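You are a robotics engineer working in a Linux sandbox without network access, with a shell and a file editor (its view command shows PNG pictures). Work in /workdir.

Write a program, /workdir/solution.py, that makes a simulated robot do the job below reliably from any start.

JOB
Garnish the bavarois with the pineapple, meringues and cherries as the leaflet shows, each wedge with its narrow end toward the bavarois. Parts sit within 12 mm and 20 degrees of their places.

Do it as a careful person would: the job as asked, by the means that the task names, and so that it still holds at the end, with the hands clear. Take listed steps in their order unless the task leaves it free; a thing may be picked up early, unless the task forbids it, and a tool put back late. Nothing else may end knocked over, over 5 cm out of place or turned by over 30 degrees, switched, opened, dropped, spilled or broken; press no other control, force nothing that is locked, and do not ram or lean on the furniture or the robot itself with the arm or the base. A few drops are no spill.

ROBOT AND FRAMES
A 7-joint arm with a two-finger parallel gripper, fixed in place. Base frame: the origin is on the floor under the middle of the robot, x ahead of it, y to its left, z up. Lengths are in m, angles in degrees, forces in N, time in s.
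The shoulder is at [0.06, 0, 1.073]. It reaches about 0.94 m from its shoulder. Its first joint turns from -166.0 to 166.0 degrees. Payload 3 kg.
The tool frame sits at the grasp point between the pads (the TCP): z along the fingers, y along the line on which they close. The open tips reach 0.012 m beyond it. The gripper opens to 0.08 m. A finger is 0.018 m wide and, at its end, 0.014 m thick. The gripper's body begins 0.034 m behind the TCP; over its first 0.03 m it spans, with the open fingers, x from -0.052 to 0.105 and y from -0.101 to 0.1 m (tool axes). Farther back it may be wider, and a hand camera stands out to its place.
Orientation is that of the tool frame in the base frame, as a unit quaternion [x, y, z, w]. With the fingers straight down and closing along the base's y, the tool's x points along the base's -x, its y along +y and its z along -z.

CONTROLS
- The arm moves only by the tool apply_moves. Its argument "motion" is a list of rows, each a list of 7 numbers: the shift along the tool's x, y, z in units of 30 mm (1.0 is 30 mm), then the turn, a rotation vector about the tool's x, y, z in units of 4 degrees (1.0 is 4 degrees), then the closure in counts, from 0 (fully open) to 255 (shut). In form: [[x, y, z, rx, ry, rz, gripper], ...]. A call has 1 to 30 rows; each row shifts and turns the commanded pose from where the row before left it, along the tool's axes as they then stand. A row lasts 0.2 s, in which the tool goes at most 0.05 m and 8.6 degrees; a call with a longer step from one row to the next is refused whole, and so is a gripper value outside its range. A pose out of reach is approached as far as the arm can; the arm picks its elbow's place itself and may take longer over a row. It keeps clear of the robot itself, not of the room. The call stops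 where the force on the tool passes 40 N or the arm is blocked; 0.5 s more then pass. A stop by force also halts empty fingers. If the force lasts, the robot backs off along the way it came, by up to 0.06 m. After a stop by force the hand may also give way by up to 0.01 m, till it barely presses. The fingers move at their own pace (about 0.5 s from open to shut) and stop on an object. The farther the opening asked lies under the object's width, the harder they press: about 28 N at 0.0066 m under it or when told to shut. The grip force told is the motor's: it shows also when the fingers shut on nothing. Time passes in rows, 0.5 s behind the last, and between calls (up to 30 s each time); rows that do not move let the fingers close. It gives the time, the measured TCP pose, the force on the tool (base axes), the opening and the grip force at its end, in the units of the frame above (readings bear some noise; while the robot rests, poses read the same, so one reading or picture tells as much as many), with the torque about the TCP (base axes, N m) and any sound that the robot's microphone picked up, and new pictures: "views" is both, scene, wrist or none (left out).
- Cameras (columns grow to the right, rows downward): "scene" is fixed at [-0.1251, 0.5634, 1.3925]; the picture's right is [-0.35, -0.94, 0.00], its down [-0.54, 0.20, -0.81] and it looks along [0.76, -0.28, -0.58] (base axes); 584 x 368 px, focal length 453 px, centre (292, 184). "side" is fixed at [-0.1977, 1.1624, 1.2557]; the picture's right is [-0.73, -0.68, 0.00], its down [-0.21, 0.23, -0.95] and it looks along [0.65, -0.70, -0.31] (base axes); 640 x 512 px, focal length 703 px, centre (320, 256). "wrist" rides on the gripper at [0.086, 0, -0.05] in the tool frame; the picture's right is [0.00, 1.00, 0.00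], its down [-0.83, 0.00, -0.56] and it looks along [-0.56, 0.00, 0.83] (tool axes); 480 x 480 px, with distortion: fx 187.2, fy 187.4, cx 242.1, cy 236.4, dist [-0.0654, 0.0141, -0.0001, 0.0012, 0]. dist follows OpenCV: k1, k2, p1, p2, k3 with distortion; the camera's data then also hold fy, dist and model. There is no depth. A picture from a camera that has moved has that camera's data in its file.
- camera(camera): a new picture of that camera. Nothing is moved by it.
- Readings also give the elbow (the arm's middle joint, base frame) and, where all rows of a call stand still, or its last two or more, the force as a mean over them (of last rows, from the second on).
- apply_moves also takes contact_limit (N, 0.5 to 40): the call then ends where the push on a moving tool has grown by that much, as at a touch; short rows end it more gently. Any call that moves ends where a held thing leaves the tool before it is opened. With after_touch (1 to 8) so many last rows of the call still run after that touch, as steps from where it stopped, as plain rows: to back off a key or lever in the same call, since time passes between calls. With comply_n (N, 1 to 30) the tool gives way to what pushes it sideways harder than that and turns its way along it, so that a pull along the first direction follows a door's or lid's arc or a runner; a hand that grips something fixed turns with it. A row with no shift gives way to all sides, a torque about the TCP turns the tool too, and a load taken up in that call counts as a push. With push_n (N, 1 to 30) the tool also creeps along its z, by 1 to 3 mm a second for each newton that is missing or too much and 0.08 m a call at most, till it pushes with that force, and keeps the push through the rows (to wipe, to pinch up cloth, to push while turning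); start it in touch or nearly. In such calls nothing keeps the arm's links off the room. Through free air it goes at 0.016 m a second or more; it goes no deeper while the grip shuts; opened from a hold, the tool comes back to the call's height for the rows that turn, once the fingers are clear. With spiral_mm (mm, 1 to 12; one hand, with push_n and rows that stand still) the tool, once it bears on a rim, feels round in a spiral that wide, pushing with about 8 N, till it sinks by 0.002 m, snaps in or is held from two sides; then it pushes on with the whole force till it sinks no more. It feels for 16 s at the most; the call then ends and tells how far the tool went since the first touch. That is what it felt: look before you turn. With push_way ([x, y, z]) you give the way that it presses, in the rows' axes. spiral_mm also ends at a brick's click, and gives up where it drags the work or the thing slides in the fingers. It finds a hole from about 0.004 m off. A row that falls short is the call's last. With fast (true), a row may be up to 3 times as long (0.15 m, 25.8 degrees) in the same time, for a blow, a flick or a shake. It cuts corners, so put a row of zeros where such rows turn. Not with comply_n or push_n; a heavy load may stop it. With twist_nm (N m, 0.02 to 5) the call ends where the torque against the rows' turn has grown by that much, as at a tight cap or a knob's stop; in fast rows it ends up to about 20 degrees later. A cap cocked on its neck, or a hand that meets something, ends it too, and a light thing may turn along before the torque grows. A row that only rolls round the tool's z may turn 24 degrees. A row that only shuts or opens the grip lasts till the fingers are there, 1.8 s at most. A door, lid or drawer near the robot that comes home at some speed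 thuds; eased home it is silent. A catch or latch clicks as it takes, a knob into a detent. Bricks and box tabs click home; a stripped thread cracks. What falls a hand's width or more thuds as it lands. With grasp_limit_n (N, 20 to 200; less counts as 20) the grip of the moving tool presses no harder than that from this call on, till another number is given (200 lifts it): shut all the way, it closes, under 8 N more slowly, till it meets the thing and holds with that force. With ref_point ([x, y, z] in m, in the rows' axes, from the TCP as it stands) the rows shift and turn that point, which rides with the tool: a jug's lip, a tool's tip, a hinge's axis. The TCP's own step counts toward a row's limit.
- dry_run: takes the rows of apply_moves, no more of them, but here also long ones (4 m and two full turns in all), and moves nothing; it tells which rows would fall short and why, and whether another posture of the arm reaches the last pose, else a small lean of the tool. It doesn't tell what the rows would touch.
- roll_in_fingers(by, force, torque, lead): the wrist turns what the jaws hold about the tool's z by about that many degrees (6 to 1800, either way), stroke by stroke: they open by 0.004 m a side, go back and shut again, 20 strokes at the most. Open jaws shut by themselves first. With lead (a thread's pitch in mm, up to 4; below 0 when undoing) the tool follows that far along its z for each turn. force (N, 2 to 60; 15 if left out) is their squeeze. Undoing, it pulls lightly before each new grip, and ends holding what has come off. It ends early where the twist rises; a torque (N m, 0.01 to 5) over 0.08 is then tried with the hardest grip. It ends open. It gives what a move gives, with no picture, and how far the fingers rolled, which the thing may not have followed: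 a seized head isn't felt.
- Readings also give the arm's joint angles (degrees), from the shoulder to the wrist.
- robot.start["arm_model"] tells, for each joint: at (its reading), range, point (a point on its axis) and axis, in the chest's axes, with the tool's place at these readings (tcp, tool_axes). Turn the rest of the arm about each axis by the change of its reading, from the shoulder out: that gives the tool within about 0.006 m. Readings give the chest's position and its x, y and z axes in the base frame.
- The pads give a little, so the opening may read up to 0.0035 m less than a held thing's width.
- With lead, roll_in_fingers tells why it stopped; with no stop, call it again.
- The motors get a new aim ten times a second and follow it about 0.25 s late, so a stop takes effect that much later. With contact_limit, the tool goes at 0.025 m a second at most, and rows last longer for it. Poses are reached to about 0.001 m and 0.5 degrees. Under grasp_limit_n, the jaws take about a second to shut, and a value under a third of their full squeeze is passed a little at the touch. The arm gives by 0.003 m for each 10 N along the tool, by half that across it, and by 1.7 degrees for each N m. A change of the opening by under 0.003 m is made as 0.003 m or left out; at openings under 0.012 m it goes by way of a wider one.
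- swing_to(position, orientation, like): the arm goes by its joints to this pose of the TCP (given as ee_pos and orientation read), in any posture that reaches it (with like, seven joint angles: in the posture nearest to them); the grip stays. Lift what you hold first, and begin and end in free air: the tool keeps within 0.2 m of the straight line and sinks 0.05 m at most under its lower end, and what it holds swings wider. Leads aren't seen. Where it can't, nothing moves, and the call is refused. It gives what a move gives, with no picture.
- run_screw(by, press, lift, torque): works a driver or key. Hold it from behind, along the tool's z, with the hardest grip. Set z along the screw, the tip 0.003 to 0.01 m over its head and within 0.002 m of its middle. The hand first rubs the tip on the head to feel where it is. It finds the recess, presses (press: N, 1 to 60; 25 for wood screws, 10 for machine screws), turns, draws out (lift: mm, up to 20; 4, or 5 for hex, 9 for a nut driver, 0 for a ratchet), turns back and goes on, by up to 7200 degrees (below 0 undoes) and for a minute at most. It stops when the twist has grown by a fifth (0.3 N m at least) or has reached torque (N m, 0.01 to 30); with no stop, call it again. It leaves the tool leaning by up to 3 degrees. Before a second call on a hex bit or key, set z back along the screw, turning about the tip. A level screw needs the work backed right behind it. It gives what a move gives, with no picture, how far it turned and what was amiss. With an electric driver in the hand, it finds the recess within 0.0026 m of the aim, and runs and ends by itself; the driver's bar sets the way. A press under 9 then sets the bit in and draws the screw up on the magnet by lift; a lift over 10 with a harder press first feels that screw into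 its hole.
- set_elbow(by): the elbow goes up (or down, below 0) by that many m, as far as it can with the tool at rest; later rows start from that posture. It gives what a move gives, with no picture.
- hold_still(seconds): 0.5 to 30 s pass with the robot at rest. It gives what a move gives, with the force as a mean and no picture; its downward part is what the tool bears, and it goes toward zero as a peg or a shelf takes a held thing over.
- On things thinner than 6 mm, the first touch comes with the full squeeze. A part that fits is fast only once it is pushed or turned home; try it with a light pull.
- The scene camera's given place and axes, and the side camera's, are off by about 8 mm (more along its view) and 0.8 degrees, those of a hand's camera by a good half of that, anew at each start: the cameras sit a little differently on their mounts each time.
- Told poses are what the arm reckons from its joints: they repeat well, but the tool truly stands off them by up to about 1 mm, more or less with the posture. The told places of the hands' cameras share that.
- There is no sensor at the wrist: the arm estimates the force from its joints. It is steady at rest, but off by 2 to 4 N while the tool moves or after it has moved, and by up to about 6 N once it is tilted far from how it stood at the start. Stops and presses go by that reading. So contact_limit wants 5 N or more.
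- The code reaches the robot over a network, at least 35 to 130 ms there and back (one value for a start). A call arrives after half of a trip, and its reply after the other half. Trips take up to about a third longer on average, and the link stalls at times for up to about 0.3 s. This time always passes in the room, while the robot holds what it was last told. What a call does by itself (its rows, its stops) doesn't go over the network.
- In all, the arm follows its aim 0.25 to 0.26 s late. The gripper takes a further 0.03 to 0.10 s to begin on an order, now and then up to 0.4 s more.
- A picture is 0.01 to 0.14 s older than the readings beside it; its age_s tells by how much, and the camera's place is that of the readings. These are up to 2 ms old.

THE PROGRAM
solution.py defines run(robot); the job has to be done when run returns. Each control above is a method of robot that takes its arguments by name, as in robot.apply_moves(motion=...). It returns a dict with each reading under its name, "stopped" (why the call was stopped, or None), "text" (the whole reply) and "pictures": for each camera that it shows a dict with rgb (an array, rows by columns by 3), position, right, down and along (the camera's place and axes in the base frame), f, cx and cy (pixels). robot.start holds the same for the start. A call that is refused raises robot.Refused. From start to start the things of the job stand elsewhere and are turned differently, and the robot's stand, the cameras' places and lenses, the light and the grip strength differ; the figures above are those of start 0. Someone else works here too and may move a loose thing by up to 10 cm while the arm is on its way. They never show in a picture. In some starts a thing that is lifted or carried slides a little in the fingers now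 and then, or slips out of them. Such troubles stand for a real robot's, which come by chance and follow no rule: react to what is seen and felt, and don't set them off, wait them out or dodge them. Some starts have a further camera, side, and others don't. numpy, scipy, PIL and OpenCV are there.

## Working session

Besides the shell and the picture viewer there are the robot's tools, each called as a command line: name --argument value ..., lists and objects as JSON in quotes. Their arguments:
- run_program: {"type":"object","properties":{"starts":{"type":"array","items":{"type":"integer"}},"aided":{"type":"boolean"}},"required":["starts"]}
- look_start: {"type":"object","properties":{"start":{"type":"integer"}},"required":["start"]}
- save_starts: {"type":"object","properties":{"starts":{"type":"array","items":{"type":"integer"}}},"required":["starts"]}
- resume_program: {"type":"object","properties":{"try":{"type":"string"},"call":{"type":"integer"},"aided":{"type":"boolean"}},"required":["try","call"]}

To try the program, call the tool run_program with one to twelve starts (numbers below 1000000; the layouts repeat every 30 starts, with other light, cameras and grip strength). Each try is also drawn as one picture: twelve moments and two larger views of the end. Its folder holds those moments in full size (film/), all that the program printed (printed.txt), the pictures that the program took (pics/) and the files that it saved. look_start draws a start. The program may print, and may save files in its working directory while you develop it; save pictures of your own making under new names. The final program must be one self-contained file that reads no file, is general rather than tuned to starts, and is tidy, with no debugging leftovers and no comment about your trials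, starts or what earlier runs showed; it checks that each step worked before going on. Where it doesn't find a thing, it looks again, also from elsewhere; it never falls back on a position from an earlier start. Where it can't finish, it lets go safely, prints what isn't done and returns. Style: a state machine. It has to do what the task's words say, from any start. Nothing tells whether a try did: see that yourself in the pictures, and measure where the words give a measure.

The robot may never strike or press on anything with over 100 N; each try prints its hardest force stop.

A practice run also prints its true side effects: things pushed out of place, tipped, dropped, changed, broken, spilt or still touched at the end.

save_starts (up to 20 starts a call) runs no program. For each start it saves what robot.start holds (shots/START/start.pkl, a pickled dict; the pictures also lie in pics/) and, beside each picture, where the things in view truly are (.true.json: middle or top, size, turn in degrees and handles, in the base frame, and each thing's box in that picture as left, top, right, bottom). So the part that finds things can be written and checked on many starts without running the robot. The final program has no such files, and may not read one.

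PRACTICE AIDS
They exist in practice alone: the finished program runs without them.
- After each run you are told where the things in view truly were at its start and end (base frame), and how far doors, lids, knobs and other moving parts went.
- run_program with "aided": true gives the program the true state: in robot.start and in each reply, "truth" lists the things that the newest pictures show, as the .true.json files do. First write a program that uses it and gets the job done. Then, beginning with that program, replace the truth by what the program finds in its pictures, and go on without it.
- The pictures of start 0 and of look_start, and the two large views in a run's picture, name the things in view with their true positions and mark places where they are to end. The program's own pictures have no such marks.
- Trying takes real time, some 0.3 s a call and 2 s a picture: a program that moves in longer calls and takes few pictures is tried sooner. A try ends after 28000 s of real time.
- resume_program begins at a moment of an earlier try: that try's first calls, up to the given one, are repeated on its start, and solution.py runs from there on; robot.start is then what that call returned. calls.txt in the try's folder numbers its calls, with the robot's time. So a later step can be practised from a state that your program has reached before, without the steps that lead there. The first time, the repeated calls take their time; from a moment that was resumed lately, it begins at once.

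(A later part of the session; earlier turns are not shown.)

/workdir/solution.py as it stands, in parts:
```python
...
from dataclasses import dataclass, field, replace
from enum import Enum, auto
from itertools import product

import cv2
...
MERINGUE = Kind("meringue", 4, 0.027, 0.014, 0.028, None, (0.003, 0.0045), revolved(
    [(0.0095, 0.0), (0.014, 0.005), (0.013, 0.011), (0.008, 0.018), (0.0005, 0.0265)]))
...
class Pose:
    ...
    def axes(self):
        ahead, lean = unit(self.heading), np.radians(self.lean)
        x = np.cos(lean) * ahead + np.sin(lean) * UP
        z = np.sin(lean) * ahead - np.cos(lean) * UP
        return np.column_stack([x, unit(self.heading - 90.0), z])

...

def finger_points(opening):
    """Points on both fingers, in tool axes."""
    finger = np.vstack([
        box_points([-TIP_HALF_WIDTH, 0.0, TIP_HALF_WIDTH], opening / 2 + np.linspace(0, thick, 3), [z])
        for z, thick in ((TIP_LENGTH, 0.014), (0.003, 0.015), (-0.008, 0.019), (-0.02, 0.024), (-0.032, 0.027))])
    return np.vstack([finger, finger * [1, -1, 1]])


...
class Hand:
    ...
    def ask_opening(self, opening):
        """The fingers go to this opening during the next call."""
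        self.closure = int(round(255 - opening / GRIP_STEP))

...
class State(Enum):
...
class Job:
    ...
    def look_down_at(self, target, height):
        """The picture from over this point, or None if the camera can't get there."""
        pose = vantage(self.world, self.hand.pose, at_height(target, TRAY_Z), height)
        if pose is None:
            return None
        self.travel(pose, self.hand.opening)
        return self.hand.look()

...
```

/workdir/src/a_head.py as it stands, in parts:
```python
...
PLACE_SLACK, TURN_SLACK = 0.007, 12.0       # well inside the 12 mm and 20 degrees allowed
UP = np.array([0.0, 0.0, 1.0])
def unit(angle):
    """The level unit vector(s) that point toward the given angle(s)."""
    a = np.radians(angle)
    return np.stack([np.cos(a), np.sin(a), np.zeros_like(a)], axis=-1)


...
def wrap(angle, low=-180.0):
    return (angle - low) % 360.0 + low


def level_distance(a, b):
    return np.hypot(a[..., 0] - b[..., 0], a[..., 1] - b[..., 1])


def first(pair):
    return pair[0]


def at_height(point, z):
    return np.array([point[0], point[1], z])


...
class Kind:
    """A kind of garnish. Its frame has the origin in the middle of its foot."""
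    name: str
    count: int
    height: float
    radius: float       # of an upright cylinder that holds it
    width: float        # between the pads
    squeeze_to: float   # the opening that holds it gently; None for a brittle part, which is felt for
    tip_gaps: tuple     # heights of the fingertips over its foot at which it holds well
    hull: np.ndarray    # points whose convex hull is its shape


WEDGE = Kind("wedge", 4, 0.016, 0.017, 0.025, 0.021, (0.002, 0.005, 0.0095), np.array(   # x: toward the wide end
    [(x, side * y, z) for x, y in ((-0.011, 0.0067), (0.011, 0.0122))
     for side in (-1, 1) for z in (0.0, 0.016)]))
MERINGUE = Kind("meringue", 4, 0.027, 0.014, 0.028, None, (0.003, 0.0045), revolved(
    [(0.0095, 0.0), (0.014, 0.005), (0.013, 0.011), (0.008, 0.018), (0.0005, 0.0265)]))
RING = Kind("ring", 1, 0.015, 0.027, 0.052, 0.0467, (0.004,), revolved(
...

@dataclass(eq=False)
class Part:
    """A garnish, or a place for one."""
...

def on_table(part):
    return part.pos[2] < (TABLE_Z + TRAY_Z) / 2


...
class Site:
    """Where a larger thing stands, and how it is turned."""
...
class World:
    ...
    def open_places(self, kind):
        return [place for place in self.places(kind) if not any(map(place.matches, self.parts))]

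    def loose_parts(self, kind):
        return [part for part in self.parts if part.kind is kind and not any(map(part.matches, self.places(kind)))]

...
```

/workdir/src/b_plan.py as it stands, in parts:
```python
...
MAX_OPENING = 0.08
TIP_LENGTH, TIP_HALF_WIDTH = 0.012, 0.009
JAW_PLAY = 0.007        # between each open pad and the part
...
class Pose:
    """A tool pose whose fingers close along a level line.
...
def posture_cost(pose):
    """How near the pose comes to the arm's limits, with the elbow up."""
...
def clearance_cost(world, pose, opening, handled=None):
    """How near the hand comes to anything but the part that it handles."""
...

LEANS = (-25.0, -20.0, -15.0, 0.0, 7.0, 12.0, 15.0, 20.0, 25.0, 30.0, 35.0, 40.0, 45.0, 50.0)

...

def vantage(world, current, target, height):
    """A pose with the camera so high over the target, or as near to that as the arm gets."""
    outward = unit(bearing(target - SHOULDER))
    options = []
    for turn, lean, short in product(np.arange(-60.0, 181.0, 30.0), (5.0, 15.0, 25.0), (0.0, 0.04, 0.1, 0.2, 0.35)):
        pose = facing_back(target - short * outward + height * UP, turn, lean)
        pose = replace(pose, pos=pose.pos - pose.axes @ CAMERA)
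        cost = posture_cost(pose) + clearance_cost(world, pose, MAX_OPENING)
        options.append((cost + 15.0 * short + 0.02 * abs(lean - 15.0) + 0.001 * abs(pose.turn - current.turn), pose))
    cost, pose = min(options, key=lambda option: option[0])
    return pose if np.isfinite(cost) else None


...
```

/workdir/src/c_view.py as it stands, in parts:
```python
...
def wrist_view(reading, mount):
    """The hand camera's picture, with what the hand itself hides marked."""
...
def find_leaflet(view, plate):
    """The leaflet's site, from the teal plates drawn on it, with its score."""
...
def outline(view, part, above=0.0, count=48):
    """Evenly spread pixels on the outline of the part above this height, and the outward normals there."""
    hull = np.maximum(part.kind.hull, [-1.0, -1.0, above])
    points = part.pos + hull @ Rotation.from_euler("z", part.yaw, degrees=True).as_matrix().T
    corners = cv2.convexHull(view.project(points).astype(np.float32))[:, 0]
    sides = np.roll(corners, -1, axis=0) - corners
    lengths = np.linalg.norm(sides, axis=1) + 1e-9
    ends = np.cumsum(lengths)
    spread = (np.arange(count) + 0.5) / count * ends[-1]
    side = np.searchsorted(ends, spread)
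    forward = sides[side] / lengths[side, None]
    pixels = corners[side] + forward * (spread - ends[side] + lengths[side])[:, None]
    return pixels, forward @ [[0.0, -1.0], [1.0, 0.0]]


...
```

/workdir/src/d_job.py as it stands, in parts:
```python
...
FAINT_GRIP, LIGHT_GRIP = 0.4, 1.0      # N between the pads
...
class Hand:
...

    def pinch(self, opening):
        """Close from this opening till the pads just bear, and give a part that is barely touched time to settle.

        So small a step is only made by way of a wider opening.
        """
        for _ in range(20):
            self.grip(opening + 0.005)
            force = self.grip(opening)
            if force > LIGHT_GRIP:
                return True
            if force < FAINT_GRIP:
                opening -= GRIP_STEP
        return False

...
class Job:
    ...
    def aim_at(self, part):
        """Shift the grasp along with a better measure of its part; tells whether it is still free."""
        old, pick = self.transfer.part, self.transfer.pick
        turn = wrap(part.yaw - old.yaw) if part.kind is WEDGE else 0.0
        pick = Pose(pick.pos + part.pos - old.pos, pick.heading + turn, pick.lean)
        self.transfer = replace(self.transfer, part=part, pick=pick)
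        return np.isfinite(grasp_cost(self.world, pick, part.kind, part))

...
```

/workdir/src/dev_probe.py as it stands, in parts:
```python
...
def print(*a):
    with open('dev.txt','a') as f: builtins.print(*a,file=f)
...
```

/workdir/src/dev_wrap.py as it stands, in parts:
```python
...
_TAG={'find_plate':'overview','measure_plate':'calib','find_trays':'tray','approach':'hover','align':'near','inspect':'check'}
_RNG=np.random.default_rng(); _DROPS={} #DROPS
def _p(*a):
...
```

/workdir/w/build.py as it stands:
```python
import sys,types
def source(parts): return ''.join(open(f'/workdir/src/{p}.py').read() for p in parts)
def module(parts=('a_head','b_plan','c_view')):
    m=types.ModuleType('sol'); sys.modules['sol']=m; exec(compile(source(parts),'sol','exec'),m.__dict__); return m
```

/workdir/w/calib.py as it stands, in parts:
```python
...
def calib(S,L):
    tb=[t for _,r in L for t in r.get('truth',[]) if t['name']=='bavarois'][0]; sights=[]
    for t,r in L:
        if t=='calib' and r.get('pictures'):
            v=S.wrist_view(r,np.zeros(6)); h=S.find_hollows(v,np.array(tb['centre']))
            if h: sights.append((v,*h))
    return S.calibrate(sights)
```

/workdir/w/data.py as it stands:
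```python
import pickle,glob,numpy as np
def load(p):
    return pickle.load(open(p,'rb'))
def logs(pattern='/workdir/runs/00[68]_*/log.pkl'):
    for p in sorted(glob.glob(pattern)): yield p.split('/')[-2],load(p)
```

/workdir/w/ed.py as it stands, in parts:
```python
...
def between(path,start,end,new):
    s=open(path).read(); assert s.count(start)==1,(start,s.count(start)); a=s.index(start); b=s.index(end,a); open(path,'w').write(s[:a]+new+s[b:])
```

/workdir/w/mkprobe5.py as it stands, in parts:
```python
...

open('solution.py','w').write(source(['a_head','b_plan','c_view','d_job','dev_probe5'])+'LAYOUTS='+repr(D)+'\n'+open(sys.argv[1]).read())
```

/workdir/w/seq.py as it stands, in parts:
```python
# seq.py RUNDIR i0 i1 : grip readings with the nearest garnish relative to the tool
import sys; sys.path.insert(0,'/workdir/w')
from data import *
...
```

```bash
cd /workdir && cat > /tmp/e1.py <<'E'
import sys; sys.path.insert(0,'/workdir/w'); from ed import *
sub(A,'''    hull: np.ndarray    # points whose convex hull is its shape
''','''    hull: np.ndarray    # points whose convex hull is its shape
    falls: tuple = ()   # the ways it lies after a fall: a turn about its z, then a tilt toward x
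''')
sub(A,'''     for side in (-1, 1) for z in (0.0, 0.016)]))''','''     for side in (-1, 1) for z in (0.0, 0.016)]), falls=((104.0, 90.0), (0.0, 90.0), (180.0, 90.0)))''')
sub(A,'''(0.008, 0.018), (0.0005, 0.0265)]))''','''(0.008, 0.018), (0.0005, 0.0265)]), falls=((0.0, 128.0),))''')
between(A,'@dataclass(eq=False)\nclass Part:','def on_table','''UPRIGHT = (0.0, 0.0)
WAIST = 0.008 * UP      # the point of a part that lies over its position, however it has fallen


@dataclass(eq=False)
class Part:
    """A garnish, or a place for one."""
    kind: Kind
    pos: np.ndarray
    yaw: float = 0.0
    fall: tuple = UPRIGHT

    @property
    def fallen(self):
        return self.fall != UPRIGHT

    @property
    def directed(self):
        """Whether its yaw matters."""
        return self.kind is WEDGE or self.fallen

    @property
    def rotation(self):
        return Rotation.from_euler("zyz", [*self.fall, self.yaw], degrees=True).as_matrix()

    def placed(self, points):
        """Where these points of its kind's frame are."""
        rotation = self.rotation
        return self.pos + (points - WAIST) @ rotation.T - ((self.kind.hull - WAIST) @ rotation[2]).min() * UP

    def matches(self, other, slack=PLACE_SLACK, turn_slack=TURN_SLACK):
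        return (other.kind is self.kind and other.fall == self.fall and np.linalg.norm(other.pos - self.pos) < slack
                and (not self.directed or abs(wrap(other.yaw - self.yaw)) < turn_slack))


''')
between(B,'LEANS = (','def vantage','''LEANS = (-30.0, -25.0, -20.0, -15.0, 0.0, 7.0, 12.0, 15.0, 20.0, 25.0, 30.0, 35.0, 40.0, 45.0, 50.0)
ALL_ROUND = np.arange(0.0, 360.0, 7.5)
EASY = 2.0              # the cost up to which a transfer is made without looking for a way round


def open_width(kind):
    return min(kind.width + 2 * JAW_PLAY, MAX_OPENING)


def grasp_pose(part, heading, lean, tip_gap, shift=0.0):
    """The pose with the pads on the part's middle, or so far ahead of it, and the tips just off its support."""
    a = np.radians(lean)
    height = TIP_LENGTH * np.cos(a) + TIP_HALF_WIDTH * abs(np.sin(a)) + tip_gap
    return Pose(part.pos + height * UP + (shift - 0.004 * np.sin(a)) * unit(heading), heading, lean)


def grasp_cost(world, pose, kind, handled):
    cost = posture_cost(pose)
    if np.isfinite(cost):
        cost += clearance_cost(world, pose, open_width(kind), handled)
        cost += 0.004 * abs(pose.lean) + 0.0003 * abs(pose.turn - 20.0)
        cost += sum(0.5 for balk in world.balks
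                    if level_distance(balk.pos, pose.pos) < 0.012 and abs(wrap(balk.heading - pose.heading)) < 40.0)
    return cost


def grasp_options(world, site, handled, hemmed_in=False):
    """The best pose at a part or a place, as (cost, pose), for each way to hold the part.

    A way to hold is the lean, the height of the tips and, if the part is directed, the side that the camera faces.
    A part that is hemmed in may also be taken off its middle or a little askew.
    """
    ends = (0.0, 180.0) if site.fallen else (0.0, 90.0, 180.0, 270.0) if site.directed else (0.0,)
    skews = ALL_ROUND if not site.directed else (0.0, -20.0, 20.0) if hemmed_in else (0.0,)
    shifts = (0.0, -0.0055, 0.0055) if hemmed_in else (0.0,)
    options = {}
    for lean, tip_gap, end, skew, shift in product(LEANS, site.kind.tip_gaps, ends, skews, shifts):
        pose, way = grasp_pose(site, site.yaw + end + skew, lean, tip_gap, shift), (lean, tip_gap, end)
        cost = (grasp_cost(world, pose, site.kind, handled) + 6000.0 * tip_gap ** 2
                + 70.0 * abs(shift) + 0.02 * abs(skew) * site.directed)
        if cost < options.get(way, [np.inf])[0]:
            options[way] = cost, pose
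    return options


@dataclass(eq=False)
class Transfer:
    part: Part
    place: Part
    pick: Pose
    put: Pose
    cost: float


def cheapest(transfers):
    return min(filter(None, transfers), key=lambda transfer: transfer.cost, default=None)


def direct_transfer(part, place, picks, puts):
    return cheapest(Transfer(part, place, picks[way][1], puts[way][1], picks[way][0] + puts[way][0])
                    for way in picks if way in puts)


def free_spots(world, part):
    """Spots on the trays where the part can be set down, the nearest first."""
    spots = [tray.pos + x * unit(tray.yaw) + y * unit(tray.yaw + 90.0) for tray in world.trays
             for x, y in product(np.linspace(-0.045, 0.045, 3), np.linspace(-0.07, 0.07, 5))]
    spots = [spot for spot in spots if all(other is part or level_distance(other.pos, spot) > other.kind.radius + 0.025
                                           for other in world.parts)]
    return sorted(spots, key=lambda spot: level_distance(spot, part.pos))[:8]


def relay_transfer(world, part, place, puts):
    """A move to a free spot, from which the part can be taken the way its place needs."""
    picks, relays = grasp_options(world, part, part, hemmed_in=True), []
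    for spot, turn in product(free_spots(world, part), np.arange(0.0, 360.0, 45.0) if part.directed else (0.0,)):
        stop = replace(part, pos=spot, yaw=part.yaw + turn)
        options = grasp_options(world, stop, part)
        there, onward = direct_transfer(part, stop, picks, options), direct_transfer(stop, place, options, puts)
        if there and onward:
            relays.append(replace(there, cost=there.cost + onward.cost + 0.3))
    return cheapest(relays)


def transfer_toward(world, part, place, puts):
    direct = direct_transfer(part, place, grasp_options(world, part, part), puts)
    return direct if direct and direct.cost < EASY else cheapest([direct, relay_transfer(world, part, place, puts)])


def righting_transfer(world, part):
    """A move that stands a fallen part up on a tray: the hand swings from one end of its lean to the other."""
    transfers = []
    for before, after, end in ((LEANS[0], LEANS[-1], 0.0), (LEANS[-1], LEANS[0], 180.0)):
        poses = [(Part(part.kind, spot), heading) for spot, heading in product(free_spots(world, part), ALL_ROUND)]
        poses = [(place, grasp_pose(place, heading, after, 0.0045)) for place, heading in poses]
        cost, place, put = min(((grasp_cost(world, pose, part.kind, part), place, pose) for place, pose in poses), key=first)
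        if np.isfinite(cost):
            transfers.append(transfer_toward(world, part, place, {(before, gap, end): (cost, put) for gap in part.kind.tip_gaps}))
    return cheapest(transfers)


def transfers_in_order(world, kind):
    """For each loose part a move or None: first for those that have fallen or lie by a place, then the easiest first."""
    yield from (righting_transfer(world, part) for part in world.loose_parts(kind) if part.fallen)
    parts, places = [part for part in world.loose_parts(kind) if not part.fallen], world.open_places(kind)
    yield from (transfer_toward(world, part, place, grasp_options(world, place, part))
                for part, place in product(parts, places) if np.linalg.norm(part.pos - place.pos) < 0.045)
    picks = [grasp_options(world, part, part) for part in parts]
    puts = [grasp_options(world, place, None) for place in places]
    costs = np.zeros((len(parts), len(places)))
    for i, j in np.ndindex(costs.shape):
        direct = direct_transfer(parts[i], places[j], picks[i], puts[j])
        costs[i, j] = (direct.cost if direct else 50.0) + 2.0 * on_table(parts[i])
    for i, j in sorted(zip(*linear_sum_assignment(costs)), key=lambda pair: costs[pair]):
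        yield transfer_toward(world, parts[i], places[j], puts[j])


def plan_transfer(world, kind):
    """The next move of a loose part of this kind toward an open place, or None."""
    return next(filter(None, transfers_in_order(world, kind)), None)


''')
sub(C,'''    hull = np.maximum(part.kind.hull, [-1.0, -1.0, above])
    points = part.pos + hull @ Rotation.from_euler("z", part.yaw, degrees=True).as_matrix().T
''','''    points = part.placed(np.maximum(part.kind.hull, [-1.0, -1.0, above]))
''')
sub(D,"if part.kind is WEDGE else 0.0","if part.directed else 0.0")
sub(D,'''            if force > LIGHT_GRIP:
                return True''','''            if force > LIGHT_GRIP and self.opening < widest:
                return True''')
sub(D,'''    def pinch(self, opening):
        """Close from this opening till the pads just bear, and give a part that is barely touched time to settle.

        So small a step is only made by way of a wider opening.
        """
''','''    def pinch(self, width):
        """Close till the pads just bear, and give a part that is barely touched or caught askew time to settle.

        So small a step is only made by way of a wider opening.
        """
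        opening, widest = width, width + 0.0005
''')
E
python3 /tmp/e1.py && cat > w/t_plan.py <<'E'
# t_plan.py RUN idx kind : plan from the true state at that call
import sys,time; sys.path.insert(0,'/workdir/w')
from data import *; from build import *; from calib import calib
S=module()
N={'pineapple wedge':S.WEDGE,'meringue':S.MERINGUE,'pineapple ring':S.RING,'cocktail cherry':S.CHERRY}
def world_at(L,idx):
    mount,site,e=calib(S,L); W=S.World(plate=site); ov=next(r for t,r in L if t=='overview' and r.get('pictures')); W.leaflet=S.find_leaflet(S.wrist_view(ov,mount),site)[1]
    tr={}; parts=[]
    for t,r in L[:idx+1]:
        for th in r.get('truth',[]):
            if 'tray' in th['name']: tr.setdefault(tuple(np.round(th['centre'][:2],1)),th)
    for t,r in L[idx::-1]:
        for th in r.get('truth',[]):
            k=N.get(th['name'])
            if k and th['foot_top_z'][0]<0.82 and sum(p.kind is k for p in parts)<k.count and not any(p.kind is k and np.hypot(*(p.pos-th['centre'])[:2])<0.012 for p in parts) and (abs(th['foot_top_z'][0]-0.746)<0.008 or abs(th['foot_top_z'][0]-0.817)<0.003):
                parts.append(S.Part(k,S.at_height(th['centre'],th['foot_top_z'][0]),th['yaw']))
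    W.trays=[S.Site(S.at_height(th['centre'],S.TRAY_Z),th['yaw']) for th in tr.values()]; W.parts=parts
    return W
def show(t): return None if t is None else '%s %s -> %s cost %.2f lean %d/%d turn %d %d off %.1f'%(t.part.kind.name,t.part.pos.round(3),t.place.pos.round(3),t.cost,t.pick.lean,t.put.lean,t.pick.turn,t.put.turn,1000*S.level_distance(t.pick.pos,t.part.pos))
if __name__=='__main__':
  for a in sys.argv[1:]:
    run,idx,k=a.split(':'); W=world_at(load(f'/workdir/runs/{run}/log.pkl'),int(idx)); kind=[x for x in S.STEPS if x.name==k][0]
    t0=time.time(); print(a,[p.pos.round(3).tolist() for p in W.loose_parts(kind)]); print('   ',show(S.plan_transfer(W,kind)),'%.1fs'%(time.time()-t0))
E
python3 w/t_plan.py 032_start8:36:wedge 032_start6:160:meringue 032_start6:520:cherry 032_start1:520:cherry 032_start2:20:wedge 032_start2:20:meringue
```

```text
032_start8:36:wedge [[0.289, 0.315, 0.744], [0.514, 0.265, 0.748], [0.341, 0.364, 0.744], [0.28, 0.43, 0.744]]
    wedge [0.514 0.265 0.748] -> [ 0.705 -0.026  0.744] cost 2.02 lean 20/20 turn 96 149 off 1.4 6.3s
032_start6:160:meringue [[0.684, -0.577, 0.744], [0.682, -0.487, 0.744], [0.553, -0.206, 0.748]]
    meringue [ 0.553 -0.206  0.748] -> [0.607 0.048 0.744] cost 1.91 lean 15/15 turn 159 19 off 6.5 7.9s
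032_start6:520:cherry [[0.6, -0.348, 0.742], [0.535, -0.622, 0.744], [0.564, -0.581, 0.75]]
    cherry [ 0.564 -0.581  0.75 ] -> [ 0.647 -0.296  0.816] cost 0.40 lean 0/0 turn 65 -18 off 0.0 2.2s
032_start1:520:cherry [[0.646, 0.521, 0.744], [0.401, 0.571, 0.748], [0.566, 0.454, 0.75]]
    cherry [0.566 0.454 0.75 ] -> [0.286 0.598 0.816] cost 0.37 lean 0/0 turn 42 65 off 0.0 2.3s
032_start2:20:wedge [[0.218, 0.384, 0.744], [0.182, 0.467, 0.744], [0.284, 0.413, 0.744], [0.248, 0.496, 0.744]]
    wedge [0.182 0.467 0.744] -> [0.589 0.145 0.748] cost 0.38 lean 20/20 turn -41 -60 off 1.4 0.7s
032_start2:20:meringue [[0.803, 0.035, 0.744], [0.741, 0.1, 0.744], [0.759, -0.008, 0.744], [0.696, 0.057, 0.744]]
    meringue [0.696 0.057 0.744] -> [0.52  0.312 0.748] cost 0.41 lean 20/20 turn -6 55 off 1.4 5.7s
```

```bash
cd /workdir && cat > /tmp/e2.py <<'E'
import sys; sys.path.insert(0,'/workdir/w'); from ed import *
sub(A,"from enum import Enum, auto\n","from enum import Enum, auto\nfrom functools import cache, cached_property\n")
sub(B,"    @property\n    def axes(self):","    @cached_property\n    def axes(self):")
sub(B,"def finger_points(opening):","@cache\ndef finger_points(opening):")
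E
python3 /tmp/e2.py; python3 --version; python3 w/t_plan.py 032_start2:20:meringue
cat > src/dev_topple.py <<'E'


_Job=Job
class Job(_Job):
    """dev: topples the wedges and meringues, then takes pictures"""
    todo=None
    def choose(self):
        rng=np.random.default_rng(); W=self.world
        if self.todo is None: self.todo=[replace(p) for p in W.parts if p.kind in (WEDGE,MERINGUE)]
        while self.todo:
            p=self.todo.pop(); part=next((q for q in W.parts if q.matches(p)),None)
            if part is None: continue
            best=None
            for d in (rng.permutation([0,90,180,270]) if p.kind is WEDGE else rng.permutation(np.arange(0,360,30))):
                for before,after in rng.permutation([(-30.,50.),(50.,-30.)]):
                    pick=grasp_pose(part,part.yaw+d,before,0.004)
                    if best or grasp_cost(W,pick,part.kind,part)>3.5: continue
                    for spot in free_spots(W,part):
                        for h in rng.permutation(ALL_ROUND):
                            put=grasp_pose(Part(p.kind,spot),h,after,0.016)
                            if not best and grasp_cost(W,put,part.kind,part)<1.0: best=Transfer(part,Part(p.kind,spot),pick,put,0)
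            if best: self.kind,self.transfer=p.kind,best; return State.APPROACH
        self.hand.ask_opening(0.04)
        for tray in W.trays:
            for h,off in ((0.24,0.05),(0.20,0.0),(0.20,0.06),(0.16,0.05),(0.16,0.05),(0.16,0.05),(0.13,0.05),(0.13,0.05),(0.13,0.05),(0.10,0.06),(0.10,0.06),(0.10,0.06)):
                self.robot.tag='data'; self.look_down_at(tray.pos+off*unit(rng.uniform(0,360)),h)
        return State.FINISH
    def inspect(self): return State.CHOOSE
E
cat > w/mk.py <<'E'
import sys; sys.path.insert(0,'/workdir/w')
from build import source
P=['a_head','b_plan','c_view','d_job']+['dev_topple']*('topple' in sys.argv)+([] if 'final' in sys.argv else ['dev_wrap'])
s=source(P)
for a in sys.argv[1:]:
    if a.startswith('drop='): s=s.replace('_DROPS={} #DROPS','_DROPS=dict(zip(("wedge","meringue","ring","cherry"),map(int,%r)))'%a[5:])
compile(s,'solution.py','exec'); open('/workdir/solution.py','w').write(s); print(len(s.split('\n')),'lines')
E
python3 w/mk.py topple
```

```text
Python 3.13.15
032_start2:20:meringue [[0.803, 0.035, 0.744], [0.741, 0.1, 0.744], [0.759, -0.008, 0.744], [0.696, 0.057, 0.744]]
    meringue [0.696 0.057 0.744] -> [0.52  0.312 0.748] cost 0.41 lean 20/20 turn -6 55 off 1.4 3.8s
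1485 lines
```

run_program --starts '[0,2,7,11,19,22]' --aided true

```text
start 0: the program ran to its end; ended at 327 s after 189 calls; force stops 0; side effects: none; picture: runs/033_start0/film.png
truly, at the start (base frame, m): pineapple ring middle [0.448, 0.523, 0.751], turned -28.0 degrees; pineapple wedge middle [0.418, 0.369, 0.752], turned -8.0 degrees; meringue middle [0.921, 0.074, 0.757], turned -35.0 degrees; cocktail cherry middle [0.853, -0.024, 0.753], turned -35.0 degrees; pineapple wedge middle [0.338, 0.411, 0.752], turned 72.0 degrees; meringue middle [0.848, 0.125, 0.757], turned -35.0 degrees; cocktail cherry middle [0.779, 0.028, 0.753], turned -35.0 degrees; pineapple wedge middle [0.451, 0.433, 0.752], turned 177.0 degrees; meringue middle [0.886, 0.023, 0.757], turned -35.0 degrees; cocktail cherry middle [0.823, -0.067, 0.753], turned -35.0 degrees; pineapple wedge middle [0.372, 0.475, 0.752], turned -88.0 degrees; meringue middle [0.812, 0.075, 0.757], turned -35.0 degrees; cocktail cherry middle [0.749, -0.016, 0.753], turned -35.0 degrees; bavarois middle [0.624, 0.249, 0.779], turned -45.0 degrees
truly, at the end (base frame, m): pineapple ring middle [0.448, 0.523, 0.751], turned -28.0 degrees; pineapple wedge middle [0.417, 0.38, 0.755], turned -126.0 degrees; meringue middle [0.884, 0.116, 0.754], turned -157.0 degrees; cocktail cherry middle [0.853, -0.024, 0.753], turned -35.0 degrees; pineapple wedge middle [0.337, 0.415, 0.757], turned 76.0 degrees; meringue middle [0.83, 0.103, 0.754], turned 134.0 degrees; cocktail cherry middle [0.779, 0.027, 0.753], turned -35.0 degrees; pineapple wedge middle [0.452, 0.441, 0.757], turned -104.0 degrees; meringue middle [0.869, 0.079, 0.757], turned -36.0 degrees; cocktail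 cherry middle [0.823, -0.067, 0.753], turned -35.0 degrees; pineapple wedge middle [0.367, 0.478, 0.755], turned 65.0 degrees; meringue middle [0.793, 0.095, 0.754], turned 137.0 degrees; cocktail cherry middle [0.749, -0.015, 0.753], turned -35.0 degrees; bavarois middle [0.624, 0.249, 0.779], turned -45.0 degrees; baking tray middle [0.413, 0.456, 0.746], turned -28.0 degrees; baking tray middle [0.836, 0.03, 0.746], turned -35.0 degrees
Not done; still to be placed: 4 of 4 (wedge), 4 of 4 (meringue), 1 of 1 (ring), 4 of 4 (cherry).

start 2: the program ran to its end; ended at 366 s after 210 calls; force stops 0; side effects: none; picture: runs/033_start2/film.png
truly, at the start (base frame, m): pineapple ring middle [0.338, 0.486, 0.751], turned -66.0 degrees; pineapple wedge middle [0.218, 0.384, 0.752], turned -46.0 degrees; meringue middle [0.803, 0.035, 0.757], turned -46.0 degrees; cocktail cherry middle [0.718, -0.048, 0.753], turned -46.0 degrees; pineapple wedge middle [0.182, 0.467, 0.752], turned 34.0 degrees; meringue middle [0.741, 0.1, 0.757], turned -46.0 degrees; cocktail cherry middle [0.655, 0.017, 0.753], turned -46.0 degrees; pineapple wedge middle [0.284, 0.413, 0.752], turned 139.0 degrees; meringue middle [0.759, -0.008, 0.757], turned -46.0 degrees; cocktail cherry middle [0.679, -0.084, 0.753], turned -46.0 degrees; pineapple wedge middle [0.248, 0.496, 0.752], turned -126.0 degrees; meringue middle [0.696, 0.057, 0.757], turned -46.0 degrees; cocktail cherry middle [0.617, -0.02, 0.753], turned -46.0 degrees
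truly, at the end (base frame, m): pineapple ring middle [0.338, 0.486, 0.751], turned -66.0 degrees; pineapple wedge middle [0.241, 0.432, 0.752], turned -48.0 degrees; meringue middle [0.758, 0.082, 0.757], turned -166.0 degrees; cocktail cherry middle [0.718, -0.048, 0.753], turned -46.0 degrees; pineapple wedge middle [0.183, 0.465, 0.757], turned 43.0 degrees; meringue middle [0.725, 0.103, 0.754], turned 163.0 degrees; cocktail cherry middle [0.655, 0.017, 0.753], turned -46.0 degrees; pineapple wedge middle [0.287, 0.414, 0.757], turned -137.0 degrees; meringue middle [0.77, -0.016, 0.753], turned 123.0 degrees; cocktail cherry middle [0.679, -0.084, 0.753], turned -46.0 degrees; pineapple wedge middle [0.248, 0.496, 0.752], turned -126.0 degrees; meringue middle [0.731, 0.016, 0.753], turned 56.0 degrees; cocktail cherry middle [0.617, -0.02, 0.753], turned -46.0 degrees; bavarois middle [0.518, 0.214, 0.779], turned -45.0 degrees; baking tray middle [0.711, 0.008, 0.746], turned -46.0 degrees; leaflet middle [0.616, 0.546, 0.873], turned -55.0 degrees
Not done; still to be placed: 4 of 4 (wedge), 4 of 4 (meringue), 1 of 1 (ring), 4 of 4 (cherry).

start 7: the program ran to its end; ended at 307 s after 174 calls; force stops 0; side effects: none; picture: runs/033_start7/film.png
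truly, at the start (base frame, m): pineapple ring middle [-0.012, 0.631, 0.751], turned 6.0 degrees; pineapple wedge middle [0.05, 0.487, 0.752], turned 26.0 degrees; meringue middle [0.586, 0.656, 0.757], turned 1.0 degrees; cocktail cherry middle [0.588, 0.537, 0.753], turned 1.0 degrees; pineapple wedge middle [-0.04, 0.477, 0.752], turned 106.0 degrees; meringue middle [0.496, 0.655, 0.757], turned 1.0 degrees; cocktail cherry middle [0.498, 0.536, 0.753], turned 1.0 degrees; pineapple wedge middle [0.042, 0.559, 0.752], turned -149.0 degrees; meringue middle [0.587, 0.594, 0.757], turned 1.0 degrees; cocktail cherry middle [0.588, 0.484, 0.753], turned 1.0 degrees; pineapple wedge middle [-0.048, 0.549, 0.752], turned -54.0 degrees; meringue middle [0.497, 0.593, 0.757], turned 1.0 degrees; cocktail cherry middle [0.498, 0.483, 0.753], turned 1.0 degrees; bavarois middle [0.265, 0.568, 0.779], turned 0.0 degrees
truly, at the end (base frame, m): pineapple ring middle [-0.012, 0.631, 0.751], turned 6.0 degrees; pineapple wedge middle [0.052, 0.487, 0.752], turned 24.0 degrees; meringue middle [0.594, 0.617, 0.754], turned 146.0 degrees; cocktail cherry middle [0.588, 0.537, 0.753], turned 1.0 degrees; pineapple wedge middle [-0.038, 0.477, 0.755], turned 24.0 degrees; meringue middle [0.515, 0.638, 0.753], turned -59.0 degrees; cocktail cherry middle [0.498, 0.536, 0.753], turned 1.0 degrees; pineapple wedge middle [0.047, 0.568, 0.755], turned -62.0 degrees; meringue middle [0.558, 0.575, 0.753], turned 96.0 degrees; cocktail cherry middle [0.588, 0.484, 0.753], turned 1.0 degrees; pineapple wedge middle [-0.042, 0.557, 0.755], turned -77.0 degrees; meringue middle [0.499, 0.592, 0.757], turned 0.0 degrees; cocktail cherry middle [0.498, 0.483, 0.753], turned 1.0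 degrees; bavarois middle [0.265, 0.568, 0.779], turned 0.0 degrees; baking tray middle [-0.003, 0.557, 0.746], turned 6.0 degrees; baking tray middle [0.542, 0.57, 0.746], turned 1.0 degrees
Not done; still to be placed: 4 of 4 (wedge), 4 of 4 (meringue), 1 of 1 (ring), 4 of 4 (cherry).

start 11: the program ran to its end; ended at 322 s after 200 calls; force stops 0; side effects: none; picture: runs/033_start11/film.png
truly, at the start (base frame, m): pineapple ring middle [0.381, 0.537, 0.751], turned -33.0 degrees; pineapple wedge middle [0.337, 0.387, 0.752], turned -13.0 degrees; meringue middle [0.838, 0.095, 0.757], turned -41.0 degrees; cocktail cherry middle [0.761, 0.004, 0.753], turned -41.0 degrees; pineapple wedge middle [0.262, 0.436, 0.752], turned 67.0 degrees; meringue middle [0.77, 0.153, 0.757], turned -41.0 degrees; cocktail cherry middle [0.692, 0.063, 0.753], turned -41.0 degrees; pineapple wedge middle [0.376, 0.447, 0.752], turned 172.0 degrees; meringue middle [0.798, 0.048, 0.757], turned -41.0 degrees; cocktail cherry middle [0.726, -0.036, 0.753], turned -41.0 degrees; pineapple wedge middle [0.301, 0.496, 0.752], turned -93.0 degrees; meringue middle [0.729, 0.106, 0.757], turned -41.0 degrees; cocktail cherry middle [0.658, 0.023, 0.753], turned -41.0 degrees; bavarois middle [0.554, 0.25, 0.779], turned -45.0 degrees; baking tray middle [0.749, 0.059, 0.746], turned -41.0 degrees
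truly, at the end (base frame, m): pineapple ring middle [0.381, 0.537, 0.751], turned -33.0 degrees; pineapple wedge middle [0.337, 0.387, 0.752], turned -13.0 degrees; meringue middle [0.822, 0.071, 0.754], turned 172.0 degrees; cocktail cherry middle [0.761, 0.004, 0.753], turned -41.0 degrees; pineapple wedge middle [0.268, 0.437, 0.757], turned -18.0 degrees; meringue middle [0.758, 0.151, 0.754], turned 22.0 degrees; cocktail cherry middle [0.692, 0.063, 0.753], turned -41.0 degrees; pineapple wedge middle [0.376, 0.447, 0.752], turned 172.0 degrees; meringue middle [0.766, 0.099, 0.753], turned 30.0 degrees; cocktail cherry middle [0.726, -0.036, 0.753], turned -41.0 degrees; pineapple wedge middle [0.31, 0.497, 0.755], turned -122.0 degrees; meringue middle [0.713, 0.039, 0.754], turned -7.0 degrees; cocktail cherry middle [0.658, 0.023, 0.753], turned -41.0 degrees; bavarois middle [0.554, 0.25, 0.779], turned -45.0 degrees; baking tray middle [0.749, 0.059, 0.746], turned -41.0 degrees; leaflet middle [0.669, 0.584, 0.873], turned -50.0 degrees
truly, parts that move: white pizza box right side turns from 90 (shut) to 0 (open) degrees: 0 at the start, 0 to 0 on the way, 0 at the end
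Not done; still to be placed: 4 of 4 (wedge), 4 of 4 (meringue), 1 of 1 (ring), 4 of 4 (cherry).

start 19: the program ran to its end; ended at 303 s after 185 calls; force stops 0; side effects: none; picture: runs/033_start19/film.png
truly, at the start (base frame, m): pineapple ring middle [-0.001, 0.616, 0.751], turned 1.0 degrees; pineapple wedge middle [0.046, 0.467, 0.752], turned 21.0 degrees; meringue middle [0.612, 0.592, 0.757], turned 6.0 degrees; cocktail cherry middle [0.623, 0.474, 0.753], turned 6.0 degrees; pineapple wedge middle [-0.044, 0.465, 0.752], turned 101.0 degrees; meringue middle [0.522, 0.583, 0.757], turned 6.0 degrees; cocktail cherry middle [0.534, 0.465, 0.753], turned 6.0 degrees; pineapple wedge middle [0.045, 0.539, 0.752], turned -154.0 degrees; meringue middle [0.618, 0.531, 0.757], turned 6.0 degrees; cocktail cherry middle [0.629, 0.421, 0.753], turned 6.0 degrees; pineapple wedge middle [-0.045, 0.537, 0.752], turned -59.0 degrees; meringue middle [0.528, 0.522, 0.757], turned 6.0 degrees; cocktail cherry middle [0.539, 0.412, 0.753], turned 6.0 degrees; bavarois middle [0.315, 0.518, 0.779], turned 0.0 degrees; baking tray middle [0.0, 0.541, 0.746], turned 1.0 degrees
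truly, at the end (base frame, m): pineapple ring middle [-0.001, 0.616, 0.751], turned 1.0 degrees; pineapple wedge middle [0.049, 0.476, 0.757], turned 99.0 degrees; meringue middle [0.622, 0.568, 0.754], turned -132.0 degrees; cocktail cherry middle [0.623, 0.474, 0.753], turned 6.0 degrees; pineapple wedge middle [-0.042, 0.467, 0.757], turned 99.0 degrees; meringue middle [0.516, 0.552, 0.753], turned 22.0 degrees; cocktail cherry middle [0.534, 0.465, 0.753], turned 6.0 degrees; pineapple wedge middle [0.045, 0.539, 0.752], turned -154.0 degrees; meringue middle [0.618, 0.531, 0.757], turned 6.0 degrees; cocktail cherry middle [0.629, 0.421, 0.753], turned 6.0 degrees; pineapple wedge middle [-0.066, 0.6, 0.752], turned -56.0 degrees; meringue middle [0.556, 0.535, 0.753], turned 123.0 degrees; cocktail cherry middle [0.539, 0.412, 0.753], turned 6.0 degrees; bavarois middle [0.315, 0.518, 0.779], turned 0.0 degrees; baking tray middle [0.575, 0.503, 0.746], turned 6.0 degrees; baking tray middle [0.0, 0.541, 0.746], turned 1.0 degrees
Not done; still to be placed: 4 of 4 (wedge), 4 of 4 (meringue), 1 of 1 (ring), 4 of 4 (cherry).

start 22: the program ran to its end; ended at 156 s after 145 calls; force stops 0; side effects: none; picture: runs/033_start22/film.png
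truly, at the start (base frame, m): pineapple ring middle [0.011, 0.645, 0.751], turned 5.0 degrees; pineapple wedge middle [0.069, 0.499, 0.752], turned 25.0 degrees; meringue middle [0.608, 0.64, 0.757], turned 0.0 degrees; cocktail cherry middle [0.608, 0.521, 0.753], turned 0.0 degrees; pineapple wedge middle [-0.02, 0.491, 0.752], turned 105.0 degrees; meringue middle [0.518, 0.641, 0.757], turned 0.0 degrees; cocktail cherry middle [0.518, 0.522, 0.753], turned 0.0 degrees; pineapple wedge middle [0.063, 0.571, 0.752], turned -150.0 degrees; meringue middle [0.608, 0.578, 0.757], turned 0.0 degrees; cocktail cherry middle [0.607, 0.468, 0.753], turned 0.0 degrees; pineapple wedge middle [-0.027, 0.563, 0.752], turned -55.0 degrees; meringue middle [0.518, 0.579, 0.757], turned 0.0 degrees; cocktail cherry middle [0.517, 0.469, 0.753], turned 0.0 degrees; bavarois middle [0.315, 0.568, 0.779], turned 0.0 degrees; baking tray middle [0.563, 0.556, 0.746], turned 0.0 degrees
truly, at the end (base frame, m): pineapple ring middle [0.011, 0.645, 0.751], turned 5.0 degrees; pineapple wedge middle [0.069, 0.499, 0.752], turned 25.0 degrees; meringue middle [0.608, 0.64, 0.757], turned 0.0 degrees; cocktail cherry middle [0.608, 0.521, 0.753], turned 0.0 degrees; pineapple wedge middle [-0.02, 0.491, 0.752], turned 105.0 degrees; meringue middle [0.518, 0.641, 0.757], turned 0.0 degrees; cocktail cherry middle [0.518, 0.522, 0.753], turned 0.0 degrees; pineapple wedge middle [0.063, 0.571, 0.752], turned -150.0 degrees; meringue middle [0.608, 0.578, 0.757], turned 0.0 degrees; cocktail cherry middle [0.607, 0.468, 0.753], turned 0.0 degrees; pineapple wedge middle [-0.027, 0.563, 0.752], turned -55.0 degrees; meringue middle [0.518, 0.579, 0.757], turned 0.0 degrees; cocktail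 cherry middle [0.517, 0.469, 0.753], turned 0.0 degrees; bavarois middle [0.315, 0.568, 0.779], turned 0.0 degrees; baking tray middle [0.018, 0.57, 0.746], turned 5.0 degrees; leaflet middle [0.159, 0.837, 0.873], turned -5.0 degrees
truly, parts that move: white pizza box right back ear turns from 90 (shut) to 0 (open) degrees: 0 at the start, 0 to 0 on the way, 0 at the end; white pizza box right front ear turns from 90 (shut) to 0 (open) degrees: -0 at the start, -0 to -0 on the way, -0 at the end
Not done; still to be placed: 4 of 4 (wedge), 4 of 4 (meringue), 1 of 1 (ring), 4 of 4 (cherry).
```

```bash
cd /workdir && cut -c1-150 runs/033_start22/dev.txt | head -30; python3 - <<'E'
import sys; sys.path.insert(0,'/workdir/w')
from data import *
for d in sorted(glob.glob('/workdir/runs/033*')):
    L=load(d+'/log.pkl'); s=set()
    for t,r in L:
        if t=='data' and r.get('pictures'):
            for x in r['truth']:
                if x['tilt']>10: s.add((x['name'][-6:],x['tilt'],x['yaw'],tuple(x['foot_top_z']),x['centre'][2]))
    print(d[-7:],sorted(s))
E
```

```text
    4    1 find_pla> measure_ 
   25    3 measure_> find_tra mount [ 8.3 -3.4 -4.2] [-0.21  0.29  0.1 ]
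   44   12 find_tra> choose    n 4414
   44   22 choose  > approach wedge [0.071 0.499 0.744] -> [0.07  0.504 0.744] cost 0.00 lean -30 h 18.9 turn 207 90
   50   22 approach> choose   err [-1.7  0.4] y-1 n 4414
   50   24 choose  > approach wedge [-0.02   0.491  0.744] -> [-0.02   0.497  0.744] cost 0.00 lean -30 h 18.9 turn -82 -106
   ! hover 59.9 [0.0016, 0.4946, 0.8376] [-2.7, 0.9, -0.7] 0.0394 0.1 ["out of reach, approached as far as the arm can: row 2 (row 2: the arm would me
   60   24 approach> recover  err [-0.2  0.3] y-2 n 4414
   ! recover 63.7 [-0.0022, 0.5192, 0.8766] [-1.1, -1.1, 0.9] 0.0394 0.0 ['out of reach, approached as far as the arm can: row 4 (row 4: joint 5, 6 at
   64   27 recover > choose    n 4414
   64   31 choose  > approach wedge [0.064 0.57  0.744] -> [0.064 0.574 0.744] cost 0.00 lean -30 h 18.9 turn 119 105
   ! hover 67.2 [0.0208, 0.5388, 0.8759] [-2.1, 0.6, 0.4] 0.0394 0.1 ['out of reach, approached as far as the arm can: row 8 (row 8: joint 6, 7 at its
   67   31 approach> recover  err [-0.7  0.6] y1 n 4414
   ! recover 68.7 [0.0198, 0.5377, 0.8822] [-1.5, -2.9, 0.1] 0.0394 0.1 ['out of reach, approached as far as the arm can: row 1 (row 1: joint 6, 7 at 
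   ! recover 70.6 [0.0196, 0.5371, 0.8812] [-0.6, -1.7, -0.7] 0.0394 0.1 ['out of reach, approached as far as the arm can: row 2 (row 2: joint 6, 7 at
   71   32 recover > choose    n 4414
   71   37 choose  > approach wedge [-0.026  0.562  0.744] -> [-0.026  0.567  0.744] cost 0.00 lean -30 h 18.9 turn 117 51
   ! hover 74.0 [0.0179, 0.5366, 0.8794] [0.5, -0.4, -0.8] 0.0394 0.1 ['out of reach, approached as far as the arm can: row 2 (row 2: joint 6, 7 at it
   74   37 approach> recover  err [-1.4  0.5] y-1 n 4414
   ! recover 75.6 [0.0169, 0.5362, 0.8853] [0.2, -0.2, -0.5] 0.0394 0.0 ['out of reach, approached as far as the arm can: row 1 (row 1: joint 6, 7 at 
   ! recover 77.5 [0.0162, 0.5348, 0.885] [-0.5, -0.6, 0.8] 0.0394 0.0 ['out of reach, approached as far as the arm can: row 2 (row 2: joint 6, 7 at i
   78   39 recover > choose    n 4414
   78   44 choose  > approach meringue [0.519 0.64  0.744] -> [0.519 0.627 0.744] cost 0.00 lean -30 h 18.9 turn 35 -128
   ! hover 80.8 [0.036, 0.549, 0.8831] [-0.7, -1.3, 0.2] 0.0422 0.0 ['out of reach, approached as far as the arm can: row 3 (row 3: joint 6, 7 at its 
   81   44 approach> recover  err [-0.8  1.1] n 4414
   ! recover 82.4 [0.0359, 0.5473, 0.8892] [-1.1, -2.5, -1.1] 0.0422 0.0 ['out of reach, approached as far as the arm can: row 1 (row 1: joint 6, 7 at
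   ! recover 84.3 [0.0352, 0.5469, 0.8883] [-1.5, -1.3, -0.2] 0.0422 0.1 ['out of reach, approached as far as the arm can: row 2 (row 2: joint 6, 7 at
   84   46 recover > choose    n 4414
   84   51 choose  > approach meringue [0.607 0.64  0.744] -> [0.609 0.626 0.744] cost 0.00 lean -30 h 18.9 turn 10 -123
   ! hover 87.8 [0.0841, 0.579, 0.8868] [-1.6, -2.6, -0.3] 0.0422 0.1 ['out of reach, approached as far as the arm can: row 4 (row 4: joint 6, 7 at it
_start0 [(' wedge', 90, -126.0, (0.739, 0.771), 0.755), (' wedge', 90, -104.0, (0.744, 0.77), 0.757), (' wedge', 90, 65.0, (0.739, 0.771), 0.755), (' wedge', 90, 76.0, (0.744, 0.77), 0.757), ('ringue', 119, -157.0, (0.731, 0.777), 0.754), ('ringue', 119, 134.0, (0.736, 0.772), 0.754), ('ringue', 119, 137.0, (0.736, 0.772), 0.754)]Traceback (most recent call last):
  File "<stdin>", line 8, in <module>
KeyError: 'tilt'
```

```bash
cd /workdir && python3 - <<'E'
import sys; sys.path.insert(0,'/workdir/w')
from data import *
L=load('/workdir/runs/033_start22/log.pkl')
for i in list(range(20,38))+[60,100,len(L)-1]:
    t,r=L[i]; print(i,t,r['ee_pos'],r['joint angles'],[l[:230] for l in r['text'].split('\n') if l.startswith('out of')])
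print([ (j['range']) for j in L[0][1]['arm_model']['joints']] if 'joints' in L[0][1]['arm_model'] else L[0][1]['arm_model'].keys())
E
```

```text
20 tray [0.4973, 0.5346, 0.8739] [44.9, 34.2, 7.0, 103.9, -23.6, 31.6, -128.4] []
21 tray [0.4973, 0.5346, 0.8739] [44.9, 34.2, 7.0, 103.9, -23.6, 31.6, -128.4] []
22 hover [0.0699, 0.5005, 0.8171] [59.0, 36.4, 35.7, 113.3, -32.9, 70.6, -180.9] []
23 hover [0.0699, 0.5005, 0.8171] [59.0, 36.4, 35.7, 113.3, -32.9, 70.6, -180.9] []
24 hover [0.0696, 0.5004, 0.8172] [84.3, 30.4, 8.7, 114.6, -17.3, 64.8, -191.6] ['out of reach, approached as far as the arm can: row 1']
25 hover [0.0028, 0.4948, 0.8374] [115.3, 21.9, -12.9, 127.2, 156.4, -2.0, -145.6] []
26 hover [0.0016, 0.4946, 0.8376] [126.6, 24.1, -23.1, 126.2, 159.3, -3.4, -138.0] ["out of reach, approached as far as the arm can: row 2 (row 2: the arm would meet the robot's body; short by 0.002 m and 7.0 degrees)"]
27 recover [0.0014, 0.4946, 0.8375] [126.7, 24.1, -23.2, 126.2, 159.2, -3.4, -138.0] []
28 recover [0.0012, 0.4948, 0.8778] [127.0, 18.6, -21.1, 127.6, 146.6, -8.5, -125.7] []
29 recover [-0.0022, 0.5192, 0.8766] [89.4, 29.8, 12.6, 105.5, 163.3, -32.7, -157.5] ['out of reach, approached as far as the arm can: row 4 (row 4: joint 5, 6 at its end (1 is at the shoulder); short by 0.005 m and 3.0 degrees)']
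30 recover [-0.0022, 0.5192, 0.8766] [89.4, 29.8, 12.6, 105.5, 163.3, -32.7, -157.5] []
31 hover [0.0208, 0.5388, 0.8759] [57.0, 38.4, 42.2, 102.9, 159.0, -32.7, -207.6] ['out of reach, approached as far as the arm can: row 8 (row 8: joint 6, 7 at its end (1 is at the shoulder); short by 0.003 m and 3.0 degrees)']
32 recover [0.0207, 0.5383, 0.8757] [56.9, 38.3, 42.2, 103.1, 159.1, -32.6, -207.5] []
33 recover [0.0198, 0.5377, 0.8822] [56.5, 37.8, 42.8, 103.1, 159.2, -33.2, -207.3] ['out of reach, approached as far as the arm can: row 1 (row 1: joint 6, 7 at its end (1 is at the shoulder); short by 0.008 m and 1.0 degrees)']
34 recover [0.0199, 0.5377, 0.8821] [56.5, 37.8, 42.8, 103.1, 159.2, -33.2, -207.4] ['out of reach, approached as far as the arm can: row 1']
35 recover [0.0196, 0.5371, 0.8812] [55.8, 38.2, 43.4, 103.2, 159.5, -33.1, -207.8] ['out of reach, approached as far as the arm can: row 2 (row 2: joint 6, 7 at its end (1 is at the shoulder); short by 0.012 m and 6.0 degrees)']
36 recover [0.0196, 0.5371, 0.8812] [55.8, 38.2, 43.4, 103.2, 159.5, -33.1, -207.8] []
37 hover [0.0195, 0.5371, 0.8812] [55.7, 38.2, 43.5, 103.2, 159.5, -33.1, -207.8] ['out of reach, approached as far as the arm can: row 1']
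60 recover [0.0984, 0.582, 0.8911] [48.2, 42.4, 44.1, 95.4, 160.1, -32.8, -209.3] []
100 data [0.1412, 0.5946, 0.9164] [44.5, 40.9, 43.6, 93.2, 163.5, -32.7, -209.3] ['out of reach, approached as far as the arm can: row 2 (row 2: joint 5, 6, 7 at its end (1 is at the shoulder); short by 0.008 m and 6.0 degrees)']
145 finish [0.1591, 0.5892, 0.9167] [40.3, 41.8, 46.7, 93.8, 161.2, -32.9, -209.6] ['out of reach, approached as far as the arm can: row 1 (row 1: joint 6, 7 at its end (1 is at the shoulder); short by 0.021 m and 1.0 degrees)']
dict_keys(['at', 'range', 'point', 'axis', 'slides', 'tcp', 'tool_axes'])
```

```bash
cd /workdir && python3 - <<'E'
import sys; sys.path.insert(0,'/workdir/w')
from data import *
for d in sorted(glob.glob('/workdir/runs/03[0-3]*')+glob.glob('/workdir/runs/027*')):
    try: L=load(d+'/log.pkl')
    except Exception: continue
    J=np.array([r['joint angles'] for t,r in L]); k=np.abs(J[:,4]).argmax()
    n=sum('out of reach' in r['text'] and '(row' in r['text'].split('out of reach')[1][:80] for t,r in L[1:])
    print(d.split('/')[-1][1:].replace('_start','/'),'j5 %d (j6 %d) j3 %d j7 %d..%d j6min %d%s'%(J[k,4],J[k,5],np.abs(J[:,2]).max(),J[:,6].min(),J[:,6].max(),J[:,5].min(),' OOR %d'%n if n else ''),end=' | ')
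print(L[0][1]['arm_model']['range'])
E
```

```text
27/10 j5 -76 (j6 16) j3 70 j7 -166..83 j6min -5 | 27/11 j5 83 (j6 41) j3 160 j7 -164..84 j6min -15 | 27/12 j5 -84 (j6 16) j3 62 j7 -172..92 j6min -9 | 27/5 j5 -94 (j6 27) j3 79 j7 -169..79 j6min -9 | 27/6 j5 -83 (j6 22) j3 65 j7 -165..82 j6min -5 | 27/7 j5 66 (j6 13) j3 164 j7 -205..85 j6min 4 OOR 33 | 27/8 j5 111 (j6 0) j3 141 j7 -166..84 j6min -1 | 27/9 j5 80 (j6 54) j3 49 j7 -189..78 j6min -4 | 30/13 j5 -95 (j6 10) j3 145 j7 -169..84 j6min -11 | 30/14 j5 -76 (j6 19) j3 42 j7 -180..76 j6min -16 | 30/16 j5 76 (j6 44) j3 39 j7 -198..79 j6min -3 | 30/17 j5 92 (j6 12) j3 41 j7 -173..91 j6min -8 | 30/18 j5 93 (j6 -1) j3 51 j7 -174..75 j6min -3 | 30/19 j5 -75 (j6 4) j3 39 j7 -174..75 j6min -9 | 30/21 j5 -79 (j6 1) j3 46 j7 -179..79 j6min 1 | 30/7 j5 83 (j6 58) j3 40 j7 -178..85 j6min -9 | 31/15 j5 89 (j6 59) j3 49 j7 -182..113 j6min -4 | 31/18 j5 93 (j6 -2) j3 51 j7 -174..75 j6min -4 | 31/22 j5 72 (j6 57) j3 45 j7 -177..105 j6min -5 | 31/23 j5 -76 (j6 7) j3 61 j7 -172..100 j6min -11 | 31/25 j5 -123 (j6 0) j3 53 j7 -177..82 j6min -5 | 31/26 j5 -62 (j6 35) j3 48 j7 -172..88 j6min -10 | 31/27 j5 78 (j6 63) j3 39 j7 -180..80 j6min -1 | 31/28 j5 -114 (j6 7) j3 70 j7 -174..86 j6min -15 | 31/29 j5 81 (j6 6) j3 42 j7 -171..77 j6min -12 | 31/30 j5 69 (j6 45) j3 33 j7 -172..82 j6min -6 | 31/32 j5 101 (j6 9) j3 34 j7 -179..78 j6min -9 | 31/4 j5 74 (j6 56) j3 37 j7 -173..91 j6min -10 | 32/1 j5 -75 (j6 29) j3 44 j7 -188..110 j6min -5 | 32/2 j5 99 (j6 4) j3 50 j7 -178..80 j6min 1 | 32/3 j5 -116 (j6 1) j3 59 j7 -174..119 j6min -12 | 32/5 j5 89 (j6 7) j3 48 j7 -169..94 j6min -3 | 32/6 j5 76 (j6 62) j3 41 j7 -175..82 j6min -5 | 32/8 j5 -64 (j6 -5) j3 41 j7 -175..84 j6min -12 | 33/0 j5 96 (j6 51) j3 55 j7 -184..85 j6min -12 | 33/11 j5 95 (j6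 9) j3 47 j7 -180..84 j6min -10 | 33/19 j5 -85 (j6 23) j3 60 j7 -174..76 j6min -15 | 33/2 j5 -110 (j6 35) j3 66 j7 -198..114 j6min -18 | 33/22 j5 164 (j6 -32) j3 47 j7 -209..82 j6min -33 OOR 45 | 33/7 j5 -97 (j6 14) j3 54 j7 -184..85 j6min -19 | [[-164.0, 164.0], [-99.0, 99.0], [-164.0, 164.0], [6.0, 174.0], [-164.0, 164.0], [-33.0, 179.0], [-209.0, 119.0]]
```

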